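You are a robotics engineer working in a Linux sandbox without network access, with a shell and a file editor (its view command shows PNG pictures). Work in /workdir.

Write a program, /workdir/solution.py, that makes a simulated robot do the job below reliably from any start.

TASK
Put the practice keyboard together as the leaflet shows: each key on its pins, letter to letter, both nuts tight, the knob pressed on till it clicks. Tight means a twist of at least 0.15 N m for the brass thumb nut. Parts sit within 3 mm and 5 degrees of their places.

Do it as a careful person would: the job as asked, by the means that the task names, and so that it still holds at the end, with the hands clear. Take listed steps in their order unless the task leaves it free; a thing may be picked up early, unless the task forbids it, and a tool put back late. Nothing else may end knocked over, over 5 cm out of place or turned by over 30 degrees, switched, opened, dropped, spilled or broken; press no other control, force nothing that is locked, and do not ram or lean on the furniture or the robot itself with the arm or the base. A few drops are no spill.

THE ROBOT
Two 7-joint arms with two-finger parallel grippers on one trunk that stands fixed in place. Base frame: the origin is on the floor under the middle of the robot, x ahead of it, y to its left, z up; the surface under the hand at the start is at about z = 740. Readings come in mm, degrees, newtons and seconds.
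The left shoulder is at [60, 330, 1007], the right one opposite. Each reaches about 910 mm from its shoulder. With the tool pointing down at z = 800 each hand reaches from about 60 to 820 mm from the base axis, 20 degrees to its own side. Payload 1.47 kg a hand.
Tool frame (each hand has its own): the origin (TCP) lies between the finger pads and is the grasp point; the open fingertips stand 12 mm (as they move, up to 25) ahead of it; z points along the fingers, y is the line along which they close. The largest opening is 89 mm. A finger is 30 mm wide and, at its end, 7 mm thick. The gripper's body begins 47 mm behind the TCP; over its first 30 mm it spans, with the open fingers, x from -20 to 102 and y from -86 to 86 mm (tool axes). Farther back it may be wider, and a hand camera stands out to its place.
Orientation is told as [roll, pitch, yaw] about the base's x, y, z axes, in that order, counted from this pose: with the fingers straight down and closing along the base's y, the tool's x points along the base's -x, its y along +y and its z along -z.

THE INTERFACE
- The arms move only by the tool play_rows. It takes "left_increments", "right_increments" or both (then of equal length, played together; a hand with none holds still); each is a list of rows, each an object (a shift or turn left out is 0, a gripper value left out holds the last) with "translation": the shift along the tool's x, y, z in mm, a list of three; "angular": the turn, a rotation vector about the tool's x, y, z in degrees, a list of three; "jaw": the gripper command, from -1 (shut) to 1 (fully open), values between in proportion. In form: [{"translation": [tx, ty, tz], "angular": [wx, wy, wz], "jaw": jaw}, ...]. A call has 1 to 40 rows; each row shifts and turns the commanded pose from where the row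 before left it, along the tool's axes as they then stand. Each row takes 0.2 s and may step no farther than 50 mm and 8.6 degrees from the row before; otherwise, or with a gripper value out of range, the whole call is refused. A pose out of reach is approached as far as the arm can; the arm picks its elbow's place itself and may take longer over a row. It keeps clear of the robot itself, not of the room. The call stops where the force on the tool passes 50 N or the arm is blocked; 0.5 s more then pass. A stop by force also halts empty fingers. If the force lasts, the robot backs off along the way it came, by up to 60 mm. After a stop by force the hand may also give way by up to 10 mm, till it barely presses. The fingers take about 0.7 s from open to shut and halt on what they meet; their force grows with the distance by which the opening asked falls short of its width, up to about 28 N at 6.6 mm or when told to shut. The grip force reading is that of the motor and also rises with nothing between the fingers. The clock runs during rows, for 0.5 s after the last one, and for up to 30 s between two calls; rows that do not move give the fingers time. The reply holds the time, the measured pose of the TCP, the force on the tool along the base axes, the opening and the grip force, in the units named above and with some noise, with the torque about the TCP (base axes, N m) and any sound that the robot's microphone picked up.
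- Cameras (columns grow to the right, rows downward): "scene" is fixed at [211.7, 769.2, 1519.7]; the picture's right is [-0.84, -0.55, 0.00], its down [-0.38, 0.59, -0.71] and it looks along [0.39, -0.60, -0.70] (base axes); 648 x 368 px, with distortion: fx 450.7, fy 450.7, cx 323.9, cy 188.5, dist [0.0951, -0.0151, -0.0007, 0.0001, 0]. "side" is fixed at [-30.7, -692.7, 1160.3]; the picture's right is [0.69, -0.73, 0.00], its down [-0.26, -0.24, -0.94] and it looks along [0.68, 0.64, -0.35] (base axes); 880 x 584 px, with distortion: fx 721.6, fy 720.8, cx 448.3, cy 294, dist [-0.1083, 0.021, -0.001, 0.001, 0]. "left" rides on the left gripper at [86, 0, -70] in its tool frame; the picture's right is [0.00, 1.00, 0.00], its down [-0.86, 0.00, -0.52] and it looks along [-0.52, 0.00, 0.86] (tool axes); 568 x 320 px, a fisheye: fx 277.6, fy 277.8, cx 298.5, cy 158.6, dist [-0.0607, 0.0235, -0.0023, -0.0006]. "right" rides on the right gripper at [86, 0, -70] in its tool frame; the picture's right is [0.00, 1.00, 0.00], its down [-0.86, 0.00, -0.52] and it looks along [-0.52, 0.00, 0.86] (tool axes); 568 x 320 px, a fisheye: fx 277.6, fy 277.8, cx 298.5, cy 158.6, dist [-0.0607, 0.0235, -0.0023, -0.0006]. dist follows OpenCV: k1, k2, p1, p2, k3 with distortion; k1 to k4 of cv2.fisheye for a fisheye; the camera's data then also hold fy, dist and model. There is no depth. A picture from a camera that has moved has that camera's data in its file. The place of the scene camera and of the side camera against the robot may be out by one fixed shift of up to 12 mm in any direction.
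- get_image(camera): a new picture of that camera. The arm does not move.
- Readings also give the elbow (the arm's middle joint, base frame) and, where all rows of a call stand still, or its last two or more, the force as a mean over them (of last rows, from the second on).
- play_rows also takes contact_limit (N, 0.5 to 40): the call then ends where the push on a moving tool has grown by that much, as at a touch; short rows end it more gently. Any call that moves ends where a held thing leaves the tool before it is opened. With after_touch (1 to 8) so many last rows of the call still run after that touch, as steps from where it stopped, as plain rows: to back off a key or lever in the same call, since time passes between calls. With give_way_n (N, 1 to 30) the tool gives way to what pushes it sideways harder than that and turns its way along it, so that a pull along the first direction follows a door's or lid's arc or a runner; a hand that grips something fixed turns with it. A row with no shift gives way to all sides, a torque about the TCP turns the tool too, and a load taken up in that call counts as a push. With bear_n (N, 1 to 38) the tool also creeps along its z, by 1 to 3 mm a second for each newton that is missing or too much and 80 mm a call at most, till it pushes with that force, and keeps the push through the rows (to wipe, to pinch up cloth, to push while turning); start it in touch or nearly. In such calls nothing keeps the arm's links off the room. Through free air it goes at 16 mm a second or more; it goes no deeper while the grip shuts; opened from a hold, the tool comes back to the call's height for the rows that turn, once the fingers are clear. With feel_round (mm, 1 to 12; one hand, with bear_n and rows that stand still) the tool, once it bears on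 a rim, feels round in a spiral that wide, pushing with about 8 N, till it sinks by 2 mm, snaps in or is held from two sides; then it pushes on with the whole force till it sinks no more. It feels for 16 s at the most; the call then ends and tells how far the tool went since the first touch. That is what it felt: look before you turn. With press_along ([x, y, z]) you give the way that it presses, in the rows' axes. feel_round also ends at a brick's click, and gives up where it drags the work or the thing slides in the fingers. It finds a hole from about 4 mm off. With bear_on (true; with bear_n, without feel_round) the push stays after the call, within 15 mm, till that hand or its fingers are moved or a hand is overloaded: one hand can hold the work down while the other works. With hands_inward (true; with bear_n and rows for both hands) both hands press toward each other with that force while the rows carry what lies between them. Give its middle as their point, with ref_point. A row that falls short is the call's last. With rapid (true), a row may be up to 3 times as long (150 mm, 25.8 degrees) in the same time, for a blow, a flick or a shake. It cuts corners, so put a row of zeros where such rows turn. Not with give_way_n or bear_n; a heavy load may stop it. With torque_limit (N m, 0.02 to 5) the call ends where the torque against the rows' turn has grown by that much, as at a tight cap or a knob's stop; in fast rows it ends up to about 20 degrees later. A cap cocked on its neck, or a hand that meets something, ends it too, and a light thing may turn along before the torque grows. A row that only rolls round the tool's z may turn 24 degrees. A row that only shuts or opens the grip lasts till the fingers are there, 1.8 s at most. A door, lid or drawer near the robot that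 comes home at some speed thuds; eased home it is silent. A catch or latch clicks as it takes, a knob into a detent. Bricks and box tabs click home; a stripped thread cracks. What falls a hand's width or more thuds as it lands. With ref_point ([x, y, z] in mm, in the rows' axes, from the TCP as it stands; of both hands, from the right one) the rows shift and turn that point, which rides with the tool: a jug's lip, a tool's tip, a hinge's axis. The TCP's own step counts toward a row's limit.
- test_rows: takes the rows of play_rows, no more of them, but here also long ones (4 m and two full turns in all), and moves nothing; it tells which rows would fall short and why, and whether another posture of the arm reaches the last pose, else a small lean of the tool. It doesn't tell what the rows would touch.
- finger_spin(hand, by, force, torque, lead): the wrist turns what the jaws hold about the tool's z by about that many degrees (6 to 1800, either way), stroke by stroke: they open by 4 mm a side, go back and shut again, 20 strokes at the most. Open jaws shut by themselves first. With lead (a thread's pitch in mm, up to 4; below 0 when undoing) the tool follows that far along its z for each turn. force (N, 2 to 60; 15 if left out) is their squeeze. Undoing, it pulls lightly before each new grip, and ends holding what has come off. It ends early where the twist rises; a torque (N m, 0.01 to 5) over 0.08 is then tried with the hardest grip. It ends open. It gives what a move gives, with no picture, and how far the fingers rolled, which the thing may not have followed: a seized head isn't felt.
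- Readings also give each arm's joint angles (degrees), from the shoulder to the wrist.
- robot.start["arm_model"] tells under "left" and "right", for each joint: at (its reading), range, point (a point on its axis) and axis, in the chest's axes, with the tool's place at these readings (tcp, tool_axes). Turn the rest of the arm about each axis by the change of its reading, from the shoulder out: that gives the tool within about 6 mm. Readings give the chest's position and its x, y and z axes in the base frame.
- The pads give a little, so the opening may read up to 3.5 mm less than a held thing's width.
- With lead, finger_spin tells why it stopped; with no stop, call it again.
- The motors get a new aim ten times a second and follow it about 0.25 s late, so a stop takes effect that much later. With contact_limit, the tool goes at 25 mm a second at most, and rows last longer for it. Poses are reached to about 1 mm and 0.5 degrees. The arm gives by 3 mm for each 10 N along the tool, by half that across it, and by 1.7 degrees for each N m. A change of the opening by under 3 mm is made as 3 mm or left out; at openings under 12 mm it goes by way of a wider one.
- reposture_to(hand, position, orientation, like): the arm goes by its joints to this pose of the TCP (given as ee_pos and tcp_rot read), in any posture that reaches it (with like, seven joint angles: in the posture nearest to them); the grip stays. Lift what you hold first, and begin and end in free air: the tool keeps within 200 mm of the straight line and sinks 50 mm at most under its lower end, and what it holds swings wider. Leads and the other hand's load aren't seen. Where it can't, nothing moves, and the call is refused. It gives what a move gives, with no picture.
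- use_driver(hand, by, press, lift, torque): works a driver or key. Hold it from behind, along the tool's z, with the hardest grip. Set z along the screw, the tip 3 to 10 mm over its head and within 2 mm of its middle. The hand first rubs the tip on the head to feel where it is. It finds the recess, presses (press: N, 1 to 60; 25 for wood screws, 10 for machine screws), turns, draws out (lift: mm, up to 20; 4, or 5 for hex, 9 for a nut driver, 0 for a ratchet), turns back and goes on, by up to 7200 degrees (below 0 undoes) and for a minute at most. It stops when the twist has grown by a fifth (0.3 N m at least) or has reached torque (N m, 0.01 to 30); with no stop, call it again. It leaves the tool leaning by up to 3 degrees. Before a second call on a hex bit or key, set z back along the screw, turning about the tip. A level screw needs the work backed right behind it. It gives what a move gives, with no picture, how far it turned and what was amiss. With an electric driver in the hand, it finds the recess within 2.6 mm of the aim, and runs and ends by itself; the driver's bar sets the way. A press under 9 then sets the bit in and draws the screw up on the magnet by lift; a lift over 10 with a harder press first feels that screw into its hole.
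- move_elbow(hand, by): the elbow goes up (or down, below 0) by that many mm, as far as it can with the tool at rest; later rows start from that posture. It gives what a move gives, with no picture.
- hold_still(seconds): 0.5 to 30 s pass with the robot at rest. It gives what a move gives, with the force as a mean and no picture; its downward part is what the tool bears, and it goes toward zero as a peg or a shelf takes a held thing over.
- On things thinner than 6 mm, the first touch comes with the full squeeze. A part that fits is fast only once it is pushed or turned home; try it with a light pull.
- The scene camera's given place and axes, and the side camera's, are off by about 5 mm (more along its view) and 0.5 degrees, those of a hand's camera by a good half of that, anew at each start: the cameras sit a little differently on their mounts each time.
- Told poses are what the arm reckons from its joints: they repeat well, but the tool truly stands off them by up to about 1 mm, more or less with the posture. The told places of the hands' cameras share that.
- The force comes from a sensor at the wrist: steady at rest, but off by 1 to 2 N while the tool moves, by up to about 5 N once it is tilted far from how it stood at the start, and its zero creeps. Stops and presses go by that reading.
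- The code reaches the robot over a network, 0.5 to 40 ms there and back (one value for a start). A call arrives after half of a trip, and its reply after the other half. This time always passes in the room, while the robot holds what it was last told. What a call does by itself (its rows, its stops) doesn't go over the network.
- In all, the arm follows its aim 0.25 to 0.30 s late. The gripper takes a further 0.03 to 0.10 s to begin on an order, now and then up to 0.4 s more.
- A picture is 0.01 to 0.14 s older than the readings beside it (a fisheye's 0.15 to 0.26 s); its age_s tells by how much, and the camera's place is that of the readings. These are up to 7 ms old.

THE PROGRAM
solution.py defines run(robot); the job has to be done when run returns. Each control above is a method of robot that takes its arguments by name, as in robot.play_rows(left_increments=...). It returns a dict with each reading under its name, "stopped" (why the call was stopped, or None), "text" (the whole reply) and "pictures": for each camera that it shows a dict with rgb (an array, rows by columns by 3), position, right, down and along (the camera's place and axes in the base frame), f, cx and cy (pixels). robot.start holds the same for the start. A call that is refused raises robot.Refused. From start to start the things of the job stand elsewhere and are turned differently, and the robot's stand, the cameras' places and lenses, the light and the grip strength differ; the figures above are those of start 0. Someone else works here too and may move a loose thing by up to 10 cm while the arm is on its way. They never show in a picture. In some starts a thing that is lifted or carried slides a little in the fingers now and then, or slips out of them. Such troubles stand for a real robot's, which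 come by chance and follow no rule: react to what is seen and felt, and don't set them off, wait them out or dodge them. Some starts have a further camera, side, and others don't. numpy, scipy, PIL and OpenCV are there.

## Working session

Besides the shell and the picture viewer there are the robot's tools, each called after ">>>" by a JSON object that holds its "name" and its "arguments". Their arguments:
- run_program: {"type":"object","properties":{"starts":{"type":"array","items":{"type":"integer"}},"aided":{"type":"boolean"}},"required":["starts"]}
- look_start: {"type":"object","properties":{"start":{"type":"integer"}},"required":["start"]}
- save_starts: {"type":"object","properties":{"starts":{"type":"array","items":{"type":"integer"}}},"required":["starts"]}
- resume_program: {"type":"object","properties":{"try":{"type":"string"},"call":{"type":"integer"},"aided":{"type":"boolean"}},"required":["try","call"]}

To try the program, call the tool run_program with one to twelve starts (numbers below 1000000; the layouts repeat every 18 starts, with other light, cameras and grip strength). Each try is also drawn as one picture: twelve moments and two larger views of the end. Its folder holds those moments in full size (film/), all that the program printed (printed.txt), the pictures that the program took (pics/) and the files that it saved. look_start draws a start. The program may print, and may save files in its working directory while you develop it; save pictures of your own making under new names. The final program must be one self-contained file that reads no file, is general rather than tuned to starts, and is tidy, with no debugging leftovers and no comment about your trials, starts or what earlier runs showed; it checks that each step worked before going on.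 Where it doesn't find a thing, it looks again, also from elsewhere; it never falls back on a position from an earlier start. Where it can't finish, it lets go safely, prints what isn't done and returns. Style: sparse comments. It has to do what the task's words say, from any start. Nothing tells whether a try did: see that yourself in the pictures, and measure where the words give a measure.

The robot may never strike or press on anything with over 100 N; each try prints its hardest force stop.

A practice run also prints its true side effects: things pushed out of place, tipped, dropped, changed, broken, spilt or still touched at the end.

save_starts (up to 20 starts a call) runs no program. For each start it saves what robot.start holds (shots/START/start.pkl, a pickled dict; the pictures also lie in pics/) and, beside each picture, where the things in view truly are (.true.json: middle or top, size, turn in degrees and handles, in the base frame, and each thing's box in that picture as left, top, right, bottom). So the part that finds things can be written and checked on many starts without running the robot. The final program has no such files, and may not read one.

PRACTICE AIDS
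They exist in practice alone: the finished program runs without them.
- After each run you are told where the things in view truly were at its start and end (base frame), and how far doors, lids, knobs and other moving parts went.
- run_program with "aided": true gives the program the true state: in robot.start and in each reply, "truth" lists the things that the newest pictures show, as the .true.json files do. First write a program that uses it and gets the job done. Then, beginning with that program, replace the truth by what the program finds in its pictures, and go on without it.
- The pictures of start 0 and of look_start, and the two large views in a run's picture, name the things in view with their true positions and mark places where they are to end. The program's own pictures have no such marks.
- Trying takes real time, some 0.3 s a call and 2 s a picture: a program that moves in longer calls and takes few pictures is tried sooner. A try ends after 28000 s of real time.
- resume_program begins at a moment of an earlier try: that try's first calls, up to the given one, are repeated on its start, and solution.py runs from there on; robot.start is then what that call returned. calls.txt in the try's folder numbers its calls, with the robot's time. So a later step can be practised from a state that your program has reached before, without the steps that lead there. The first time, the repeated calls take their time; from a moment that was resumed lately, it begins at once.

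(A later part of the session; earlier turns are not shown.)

View /tmp/a.png

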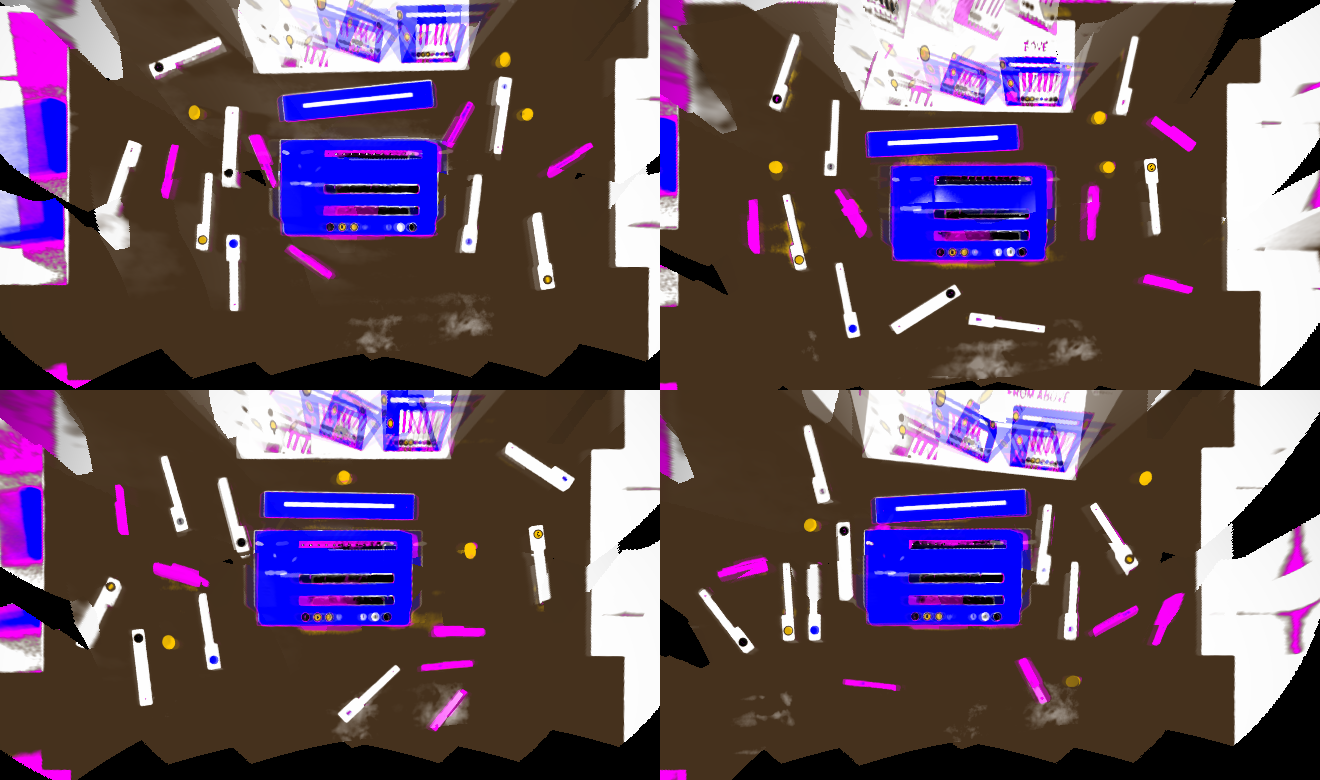

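```bash
cd /workdir/dev; ls -la; wc -l *.py; cat p1_core.py
```

```text
total 14540
drwxr-xr-x 2 agent agent     4096 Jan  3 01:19 .
drwxr-xr-x 7 agent agent     4096 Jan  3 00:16 ..
-rw-r--r-- 1 agent agent 14736964 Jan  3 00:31 ba.pkl
-rw-r--r-- 1 agent agent     5024 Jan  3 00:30 ba.py
-rw-r--r-- 1 agent agent     1264 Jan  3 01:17 dv.py
-rw-r--r-- 1 agent agent     1023 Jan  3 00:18 e1.py
-rw-r--r-- 1 agent agent     1373 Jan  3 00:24 e2.py
-rw-r--r-- 1 agent agent     1294 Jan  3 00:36 e3.py
-rw-r--r-- 1 agent agent     1126 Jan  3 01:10 e4.py
-rw-r--r-- 1 agent agent      752 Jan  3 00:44 fing.py
-rw-r--r-- 1 agent agent     1260 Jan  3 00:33 geo.py
-rw-r--r-- 1 agent agent     1861 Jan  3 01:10 harness.py
-rw-r--r-- 1 agent agent      998 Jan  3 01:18 k1.py
-rw-r--r-- 1 agent agent      427 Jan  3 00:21 mont.py
-rw-r--r-- 1 agent agent    11913 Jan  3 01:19 p1_core.py
-rw-r--r-- 1 agent agent    10719 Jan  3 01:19 p2_fit.py
-rw-r--r-- 1 agent agent    14680 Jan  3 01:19 p3_parts.py
-rw-r--r-- 1 agent agent    37312 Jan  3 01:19 sol.py
-rw-r--r-- 1 agent agent     1466 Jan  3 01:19 t_find.py
-rw-r--r-- 1 agent agent     2957 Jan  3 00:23 vlib.py
-rw-r--r-- 1 agent agent     3771 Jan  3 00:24 xlib.py
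   88 ba.py
   28 dv.py
   21 e1.py
   33 e2.py
   26 e3.py
   21 e4.py
   18 fing.py
   27 geo.py
   42 harness.py
   15 k1.py
    8 mont.py
  308 p1_core.py
  213 p2_fit.py
  300 p3_parts.py
  821 sol.py
   24 t_find.py
   66 vlib.py
   78 xlib.py
 2137 total
"""Puts the practice keyboard together: black keys, white keys, top panel, nuts, knob."""
import itertools
import math

import cv2
import numpy as np
from scipy.spatial import ConvexHull
from scipy.spatial.transform import Rotation

TABLE = 740.0
UP = np.array([0.0, 0.0, 1.0])
DOWN = np.diag([-1.0, 1.0, -1.0])
ARM_SPAN, WRIST_LENGTH, WRIST_OFFSET = 648.9, 246.9, 76.0
TRAVEL_Z = TABLE + 125


class Trouble(Exception):
    """A step did not come out as meant."""


# ---------------------------------------------------------------- poses

def turn(vector):
    return Rotation.from_rotvec(vector, degrees=True).as_matrix()


def turn_of(matrix):
    return Rotation.from_matrix(matrix).as_rotvec(degrees=True)


def frame(position=(0, 0, 0), axes=None):
    pose = np.eye(4)
    pose[:3, 3] = position
    if axes is not None:
        pose[:3, :3] = axes
    return pose


def flat(x, y, z, yaw):
    return frame((x, y, z), turn([0, 0, yaw]))


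def tool(position, yaw, lean=(0, 0)):
    return frame(position, turn([lean[0], lean[1], 0]) @ turn([0, 0, yaw]) @ DOWN)


def split(pose):
    """The yaw and lean that tool() makes this pose from."""
    axis = np.cross(-UP, pose[:3, 2])
    size = np.linalg.norm(axis)
    lean = axis * math.degrees(math.atan2(size, -pose[2, 2])) / max(size, 1e-9)
    level = turn(-lean) @ pose[:3, :3] @ DOWN
    return math.degrees(math.atan2(level[1, 0], level[0, 0])), lean[:2]


def inverse(pose):
    return np.linalg.inv(pose)


def apply(pose, points):
    return np.asarray(points, float) @ pose[:3, :3].T + pose[:3, 3]


def nudged(pose, change):
    return pose @ frame(change[:3], turn(change[3:6]))


def shifted(pose, by):
    return frame(by) @ pose


def raised(pose, by):
    return shifted(pose, (0, 0, by))


def yaw_of(pose):
    return math.degrees(math.atan2(pose[1, 0], pose[0, 0]))


def wrap(angle):
    return (angle + 180.0) % 360.0 - 180.0


def tip_length(opening):
    return math.sqrt(55.0 ** 2 - ((opening - 17.0) / 2) ** 2) - 29.8


# ---------------------------------------------------------------- cameras

MOUNT = frame((86.0, 0.0, -70.0), turn([0, -31.15, 0]) @ turn([0, 0, 90]))


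class View:
    """One picture, with its lens and the pose it was taken from."""

    def __init__(self, picture, hand=None, opening=None, mount=None, tool_pose=None):
        self.rgb = np.asarray(picture["rgb"], np.float32)
        self.focal = np.array([picture["f"], picture.get("fy", picture["f"])], float)
        self.centre = np.array([picture["cx"], picture["cy"]], float)
        self.dist = np.r_[picture.get("dist", ()), np.zeros(5)]
        self.fisheye = picture.get("model") == "fisheye"
        axes = np.stack([picture["right"], picture["down"], picture["along"]], 1)
        self.told = frame(picture["position"], Rotation.from_matrix(axes).as_matrix())
        self.hand, self.opening = hand, opening
        self.tool = self.told @ inverse(MOUNT) if tool_pose is None else tool_pose
        self.pose = self.told if mount is None else nudged(self.told, mount)

    def pixels(self, points, pose=None):
        x, y, z = np.moveaxis(apply(inverse(self.pose if pose is None else pose), points), -1, 0)
        k = self.dist
        if self.fisheye:
            r = np.hypot(x, y) + 1e-9
            t = np.minimum(np.arctan2(r, z), 1.6)
            q = t * t
            scale = t * (1 + q * (k[0] + q * (k[1] + q * (k[2] + q * k[3])))) / r
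            u, v = x * scale, y * scale
        else:
            z = np.maximum(z, 1e-3)
            x, y = np.clip(x / z, -1.3, 1.3), np.clip(y / z, -1.3, 1.3)
            q = x * x + y * y
            scale = 1 + q * (k[0] + q * (k[1] + q * k[4]))
            u = x * scale + 2 * k[2] * x * y + k[3] * (q + 2 * x * x)
            v = y * scale + 2 * k[3] * x * y + k[2] * (q + 2 * y * y)
        return np.stack([u, v], -1) * self.focal + self.centre

    def sample(self, pixels, image=None, how=cv2.INTER_LINEAR):
        grid = np.asarray(pixels, np.float32)
        rows = grid.reshape(1, -1, 2) if grid.ndim == 2 else grid
        found = cv2.remap(self.rgb if image is None else image, rows, None, how)
        return found[0] if grid.ndim == 2 else found

    def clear(self, grow=2):
        """Mask of the pixels that show neither the fingers nor the lens's rim."""
        height, width = self.rgb.shape[:2]
        mask = np.zeros((height, width), np.uint8)
        mask[1:-1, 1:-1] = 1
        if self.hand:
            v, u = np.ogrid[:height, :width]
            mask[(u - self.centre[0]) ** 2 + (v - self.centre[1]) ** 2 > (0.98 * self.focal[0]) ** 2] = 0
            for side in (-1, 1):
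                for block in finger_blocks(self.opening):
                    corners = apply(self.tool, block * (1, side, 1))
                    hull = cv2.convexHull(np.round(self.pixels(corners)).astype(np.int32))
                    cv2.fillConvexPoly(mask, hull, 0)
        return cv2.erode(mask, np.ones((2 * grow + 1,) * 2, np.uint8))

    def from_above(self, area, z, step, image=None):
        """The plane at height z as a picture whose rows run along x and columns along y."""
        x, y = np.mgrid[area[0]:area[1]:step, area[2]:area[3]:step]
        pixels = self.pixels(np.stack([x, y, np.full(x.shape, float(z))], -1))
        seen = self.sample(pixels, self.clear(4 if self.hand else 1), cv2.INTER_NEAREST) > 0
        return self.sample(pixels, image), seen


def box(xs, ys, zs):
    return np.array(list(itertools.product(xs, ys, zs)), float)


def finger_blocks(opening):
    half, tip = opening / 2, tip_length(opening)
    return [box((-15, 15), (half, half + 7), (tip - 42, tip)),
            box((-10, 10), (half, half + 13), (tip - 42, tip - 18)),
            np.vstack([box((-15, 15), (half - 1, half + 18), (tip - 40,)),
                       box((-15, 15), (half - 10, half + 55), (tip - 75,))])]


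# ---------------------------------------------------------------- arms

class Arm:
    def __init__(self, robot, name):
        self.robot, self.name = robot, name
        self.side = 1 if name == "left" else -1
        self.reply = robot.start
        point = robot.start["arm_model"][name]["point"][1]
        self.shoulder = np.array(robot.start["chest position"]) + point
        self.mount = np.zeros(6)
        self.wind = 0.0
        self.resync()

    def read(self, what):
        return np.array(self.reply[f"{self.name}_{what}"], float)

    @property
    def pose(self):
        axes = Rotation.from_euler("xyz", self.read("tcp_rot"), degrees=True).as_matrix()
        return frame(self.read("ee_pos"), axes @ DOWN)

    @property
    def opening(self):
        return float(self.read("gripper_width"))

    def resync(self):
        self.aim, self.trust = self.pose, 1
        self.wind = self.winding(self.aim, self.read("joint angles")[6] + 180)

    def bearing(self, position):
        return math.degrees(math.atan2(position[1] - self.shoulder[1], position[0] - self.shoulder[0]))

    def winding(self, pose, near):
        """The tool's yaw against the arm's bearing; the last joint allows 0 to 360."""
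        return near + wrap(self.side * (split(pose)[0] - self.bearing(pose[:3, 3])) - near)

    def slack(self, pose):
        """How many mm the arm could still stretch at this pose."""
        z = pose[..., :3, 2]
        wrist = pose[..., :3, 3] - WRIST_LENGTH * z - self.shoulder
        along = (wrist * z).sum(-1)
        across = np.linalg.norm(wrist - along[..., None] * z, axis=-1)
        return ARM_SPAN - np.hypot(along, across - WRIST_OFFSET)

    def within_reach(self, pose, slack=6):
        """The pose, leant outward as far as the arm needs it."""
        outward = math.radians(self.bearing(pose[:3, 3]))
        more = turn([math.sin(outward), -math.cos(outward), 0])
        pose = pose.copy()
        for _ in range(60):
            if self.slack(pose) >= slack:
                break
            pose[:3, :3] = more @ pose[:3, :3]
        return pose

    def rows(self, poses, step=48.0, angle=8.3):
        rows, last = [], self.aim
        for pose in poses:
            shift = pose[:3, 3] - last[:3, 3]
            spin = turn_of(last[:3, :3].T @ pose[:3, :3])
            count = max(1, math.ceil(np.linalg.norm(shift) / step), math.ceil(np.linalg.norm(spin) / angle))
            for i in range(count):
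                axes = last[:3, :3] @ turn(spin * i / count)
                rows.append({"translation": (axes.T @ shift / count).tolist(), "angular": (spin / count).tolist()})
            last = pose
        return rows

    def play(self, rows, **options):
        self.reply = self.robot.play_rows(**{self.name + "_increments": rows}, **options)
        return self.reply["stopped"]

    def follow(self, poses, step=48.0, opening=None):
        """Moves through free air."""
        rows = self.rows(poses, step)
        if opening is not None:
            rows[0]["jaw"] = jaw_for(opening)
        for first in range(0, len(rows), 40):
            stopped = self.play(rows[first:first + 40])
            if stopped or "out of reach" in self.reply["text"]:
                self.resync()
                raise Trouble(f"the {self.name} arm did not get there ({stopped or 'out of reach'})")
        self.aim = poses[-1].copy()
        error = self.error()
        if np.linalg.norm(error[:3]) > 5 or np.linalg.norm(error[3:]) > 2:
            self.rest()
            error = self.error()
            if np.linalg.norm(error[:3]) > 5 or np.linalg.norm(error[3:]) > 2:
                self.resync()
                raise Trouble(f"the {self.name} arm fell short")
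        # The commanded pose is the running mean of what the readings say of it.
        self.trust = min(self.trust + 1, 12)
        self.aim = nudged(self.aim, error / self.trust)
        self.wind = self.winding(self.aim, self.read("joint angles")[6] + 180)

    def error(self):
        change = inverse(self.aim) @ self.pose
        return np.r_[change[:3, 3], turn_of(change[:3, :3])]

    def sweep(self, start, goal, wind):
        """Poses from start to goal that turn the wrist the way it can go; also the final winding."""
        end = self.winding(goal, wind)
        if not -6 <= end <= 366:
            end %= 360
        lean, lean_end = split(start)[1], split(goal)[1]
        shift = goal[:3, 3] - start[:3, 3]
        yaw_change = self.side * (end - wind) + self.bearing(goal[:3, 3]) - self.bearing(start[:3, 3])
        count = math.ceil(max(np.linalg.norm(shift) / 45, (abs(yaw_change) + np.linalg.norm(lean_end - lean)) / 7.3))
        poses = []
        for part in np.arange(1, count) / max(count, 1):
            position = start[:3, 3] + shift * part
            yaw = self.bearing(position) + self.side * (wind + (end - wind) * part)
            poses.append(self.within_reach(tool(position, yaw, lean + (lean_end - lean) * part), 4))
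        return poses + [goal], end

    def move(self, *goals, **options):
        poses, last, wind = [], self.aim, self.wind
        for goal in goals:
            more, wind = self.sweep(last, goal, wind)
            poses += more
            last = goal
        self.follow(poses, **options)

    def grip(self, opening):
        self.play([{"jaw": jaw_for(opening)}])
        return self.opening

    def rest(self, seconds=0.5):
        self.reply = self.robot.hold_still(seconds=seconds)

    def look(self):
        self.rest()
        picture = self.robot.get_image(camera=self.name)["pictures"][self.name]
        return View(picture, self.name, self.opening, self.mount, self.pose)

    def eye_on(self, target, distance, yaw, pitch=0.0):
        """The tool pose from which the hand's camera looks at a point."""
        pose = frame(target, turn([0, 0, yaw]) @ turn([0, pitch, 0]) @ DOWN @ MOUNT[:3, :3])
        return self.within_reach(pose @ frame((0, 0, -distance)) @ inverse(MOUNT))


def jaw_for(opening):
    return float(np.clip(opening / 44.5 - 1, -1, 1))
```

```bash
cd /workdir/dev; cat p2_fit.py
```

```text
# ---------------------------------------------------------------- fitting outlines to pictures

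class Outline:
    """Points on a thing's edges, each with the way out of the thing and the colour step across the edge."""

    def __init__(self):
        self.points, self.tangents, self.outward, self.step = (np.zeros((0, 3)) for _ in range(4))
        self.tags = np.zeros(0, str)

    def add(self, points, tangents, outward, step, tag):
        count = len(points)
        for name, value in (("points", points), ("tangents", tangents), ("outward", outward), ("step", step)):
            setattr(self, name, np.vstack([getattr(self, name), np.broadcast_to(value, (count, 3))]))
        self.tags = np.r_[self.tags, np.broadcast_to(tag, count)]
        return self

    def line(self, a, b, step, tag="", spacing=4.0, outward=None):
        """Seen from above, the thing lies to the left of the way from a to b."""
        a, b = np.array(a, float), np.array(b, float)
        length = np.linalg.norm(b - a)
        along = (b - a) / length
        count = max(1, round(length / spacing))
        inset = min(1.0, length / 4)
        places = inset + (np.arange(count) + 0.5) / count * (length - 2 * inset)
        outward = np.cross(along, UP) if outward is None else outward
        return self.add(a + places[:, None] * along, along, outward, step, tag)

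    def ring(self, centre, radius, step, tag="", count=16):
        angles = np.arange(count) * 2 * np.pi / count
        outward = np.stack([np.cos(angles), np.sin(angles), 0 * angles], 1)
        return self.add(np.array(centre) + radius * outward, np.cross(UP, outward), outward, step, tag)

    def loop(self, corners, z, step, tag="", spacing=4.0):
        for a, b in zip(corners, corners[1:] + corners[:1]):
            self.line((*a, z), (*b, z), step, tag, spacing)
        return self

    def only(self, keep):
        part = Outline()
        for name in vars(self):
            setattr(part, name, getattr(self, name)[keep])
        return part


def find_edges(view, camera, pose, outline, reach, clear):
    """Looks across each projected point, up to reach pixels, for the expected colour step."""
    pixels = view.pixels(apply(pose, outline.points), camera)
    along = view.pixels(apply(pose, outline.points + 0.2 * outline.tangents), camera) - pixels
    out = view.pixels(apply(pose, outline.points + 0.2 * outline.outward), camera) - pixels
    along /= np.linalg.norm(along, axis=1, keepdims=True) + 1e-9
    normal = along[:, ::-1] * (1, -1)
    normal *= np.where((normal * out).sum(1) < 0, -1, 1)[:, None]
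    offsets = np.arange(-reach - 1.25, reach + 1.26, 0.25)
    grid = pixels[:, None] + offsets[None, :, None] * normal[:, None]
    colour = sum(view.sample(grid + side * along[:, None], how=cv2.INTER_CUBIC) for side in (-0.7, 0, 0.7)) / 3
    level = (colour * outline.step[:, None]).sum(2)
    drop = level[:, :-8] - level[:, 8:]
    offsets = offsets[4:-4]
    peaks = (drop[:, 1:-1] >= drop[:, :-2]) & (drop[:, 1:-1] > drop[:, 2:])
    merit = np.where(peaks, drop[:, 1:-1] * (1 - 0.35 * (offsets[1:-1] / reach) ** 2), 0)
    best = merit.argmax(1) + 1
    row = np.arange(len(best))
    before, top, after = drop[row, best - 1], drop[row, best], drop[row, best + 1]
    offset = offsets[best] + 0.125 * np.clip((before - after) / np.minimum(before - 2 * top + after, -1e-6), -1, 1)
    found = pixels + offset[:, None] * normal
    seen = view.sample(pixels, clear, cv2.INTER_NEAREST) > 0
    strong = seen & (merit.max(1) > 7) & (view.sample(found, clear, cv2.INTER_NEAREST) > 0)
    return found, normal, strong, seen


class Fit:
    """Adjusts numbers so that outlines fall on edges; layout(numbers) gives (camera, pose) for each shot."""

    def __init__(self, shots, layout, spread, reaches, start=None):
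        spread = np.array(spread, float)
        masks = [view.clear() for view, _ in shots]
        x = np.zeros(len(spread)) if start is None else np.array(start, float)

        def misses(numbers):
            return np.concatenate([((view.pixels(apply(pose, outline.points), camera) - found) * normal).sum(1)
                                   for (view, outline), (camera, pose), (found, normal, _, _)
                                   in zip(shots, layout(numbers), edges)])

        for reach in reaches:
            edges = [find_edges(view, camera, pose, outline, reach, mask)
                     for (view, outline), (camera, pose), mask in zip(shots, layout(x), masks)]
            strong = np.concatenate([edge[2] for edge in edges])
            miss = misses(x)
            slope = np.stack([(misses(x + 0.01 * unit) - miss) / 0.01 for unit in np.eye(len(x))], 1)
            change = np.zeros(len(x))
            for scale in np.geomspace(reach, max(0.3, reach / 7), 6):
                weight = strong / (1 + ((miss + slope @ change) / scale) ** 2) ** 2 / max(0.35, reach / 5) ** 2
                stiffness = slope.T @ (weight[:, None] * slope) + np.diag(spread ** -2.0)
                change = -np.linalg.solve(stiffness, slope.T @ (weight * miss) + x / spread ** 2)
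            x = x + change
        self.x = x
        self.miss = misses(x)
        self.seen = np.concatenate([edge[3] for edge in edges])
        self.good = strong & (np.abs(self.miss) < 0.8)
        self.tags = np.concatenate([outline.tags for _, outline in shots])
        self.doubt = np.sqrt(np.diag(np.linalg.inv(stiffness)))

    def share(self, *tags):
        chosen = self.seen & (np.isin(self.tags, tags) if tags else True)
        return self.good[chosen].sum() / max(chosen.sum(), 1)

    def count(self, *tags):
        return int((self.good & (np.isin(self.tags, tags) if tags else True)).sum())


def fit_pose(views, outline, pose, spread, reaches):
    """The pose of a thing; spread tells how far each of its six numbers may be out."""
    fit = Fit([(view, outline) for view in views], lambda x: [(view.pose, nudged(pose, x)) for view in views],
              spread, reaches)
    fit.pose = nudged(pose, fit.x)
    return fit


# ---------------------------------------------------------------- the keyboard's base
# Its frame: x from the low keys to the high ones, y toward the back, z up from the table.

PITCH, LOW_C_X = 23.5, -60.0
DOT_Y, WHITE_PIN_Y, BLACK_PIN_Y, REAR_PIN_Y = -83.0, -52.0, -10.0, 64.0
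FLOOR_Z, FELT_Z, DECK_Z, FRONT_PIN_Z, REAR_PIN_Z = 20.0, 21.4, 39.5, 31.5, 38.5
BASE_X, BASE_Y, WELL_X, WELL_Y = (-149.7, 147.3), (-93.0, 89.0), (-72.5, 117.0), (-76.0, 77.0)
NOTES = ("low C", "D", "E", "F", "G", "A", "B", "high C")
DOT_COLOURS = ((205, 40, 35), (235, 135, 40), (225, 205, 50), (50, 165, 70), (50, 175, 220), (150, 105, 215),
               (235, 150, 200), (205, 40, 35))
BRIGHT = np.array([0.3, 0.59, 0.11])
REDDER = np.array([0.7, 0.0, -0.7])


def base_outline(felts):
    outline = Outline()
    for i in range(8):
        outline.ring((LOW_C_X + i * PITCH, DOT_Y, FLOOR_Z), 7.1, (0.65, 0.5, -0.2), "dot")
    for i in range(7):
        y = -66.45 + 6.48 * i
        outline.line((-137, y - 1.5, DECK_Z), (-88, y - 1.5, DECK_Z), -BRIGHT, "slot", 10)
        outline.line((-88, y + 1.5, DECK_Z), (-137, y + 1.5, DECK_Z), -BRIGHT, "slot", 10)
    if felts:
        for y in (WHITE_PIN_Y, BLACK_PIN_Y, REAR_PIN_Y):
            outline.line((-50, y - 8.15, FELT_Z), (100, y - 8.15, FELT_Z), REDDER, "felt", 8)
        for y in (WHITE_PIN_Y, BLACK_PIN_Y):
            outline.line((100, y + 8.15, FELT_Z), (-50, y + 8.15, FELT_Z), REDDER, "felt", 8)
    return outline


def spot_base(view):
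    """A rough pose of the base from its row of coloured dots, or None."""
    area, step = (330, 800, -400, 500), 1.5
    picture, seen = view.from_above(area, TABLE + FLOOR_Z, step)
    red, green, blue = np.moveaxis(np.log(picture + 20), -1, 0)
    rim = np.zeros((17, 17), np.float32)
    cv2.circle(rim, (8, 8), 7, 1)
    around = lambda image: cv2.filter2D(image, -1, rim / rim.sum())
    within = lambda image: cv2.GaussianBlur(image, (0, 0), 2)
    warm = np.log(picture[..., 0] + picture[..., 1] + 30)
    dot = np.clip(within(warm) - around(warm), -0.3, 0.6) * np.clip(around(blue - red) * 3, 0, 1) * seen
    tint = np.clip(within(blue - green), -0.5, 0.5) * np.clip(dot, 0, None)
    best = (2.2, None)
    for yaw in np.arange(-135, -44.9, 1.5):
        along = turn([0, 0, yaw])[:2, 0] * PITCH / step
        total = 0
        for i, sign in enumerate((0, -1, -1, -1, 0, 1, 1, 0)):
            rows, columns = (i - 3.5) * along
            move = np.float32([[1, 0, -columns], [0, 1, -rows]])
            total = total + cv2.warpAffine((dot + sign * tint).astype(np.float32), move, dot.shape[::-1])
        row, column = np.unravel_index(total.argmax(), total.shape)
        if total[row, column] > best[0]:
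            middle = flat(area[0] + row * step, area[2] + column * step, TABLE, yaw)
            best = (total[row, column], middle @ frame((-LOW_C_X - 3.5 * PITCH, -DOT_Y, 0)))
    return best[1]


def locate_base(view, felts=True):
    """The base as one picture shows it, whether or not that camera is calibrated."""
    pose = spot_base(view)
    if pose is None:
        return None
    outline = base_outline(felts)
    pose = fit_pose([view], outline.only(outline.tags != "slot"), pose, (6, 6, 6, 0.3, 0.3, 2), (5, 4, 3, 2)).pose
    fit = fit_pose([view], outline, pose, (3, 3, 3, 0.3, 0.3, 1), (2, 1.5, 1.5))
    return fit if fit.count("dot") > 60 and fit.share() > 0.55 else None


def calibrate(views, fits):
    """A hand camera's offset on its mount and the base's pose, from views of the base at several yaws."""
    first = fits[0].pose
    base = flat(first[0, 3], first[1, 3], TABLE, yaw_of(first))
    place = lambda x: base @ flat(x[6], x[7], x[8], x[9])
    marks = box((-60, 105), (-83, 64), (20,))
    spread = np.array([4, 4, 5, 0.4, 0.4, 0.4, 20, 20, 0.3, 5])

    def apart(x):
        gaps = [apply(inverse(nudged(view.told, x)) @ place(x), marks) - apply(inverse(view.pose) @ fit.pose, marks)
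                for view, fit in zip(views, fits)]
        return np.r_[np.ravel(gaps) / 0.5, x / spread]

    x = np.zeros(10)
    for _ in range(3):
        miss = apart(x)
        slope = np.stack([(apart(x + 0.01 * unit) - miss) / 0.01 for unit in np.eye(10)], 1)
        x = x - np.linalg.lstsq(slope, miss, rcond=None)[0]
    wobble = np.tile([0.1, 0.1, 0.15], len(views))
    layout = lambda x: [(shifted(nudged(view.told, x), x[10 + 3 * i:13 + 3 * i]), place(x))
                        for i, view in enumerate(views)]
    fit = Fit([(view, base_outline(True)) for view in views], layout, np.r_[spread, wobble], (2, 1.5, 1.5),
              np.r_[x, 0 * wobble])
    fit.mount, fit.pose = fit.x[:6], place(fit.x)
    return fit
```

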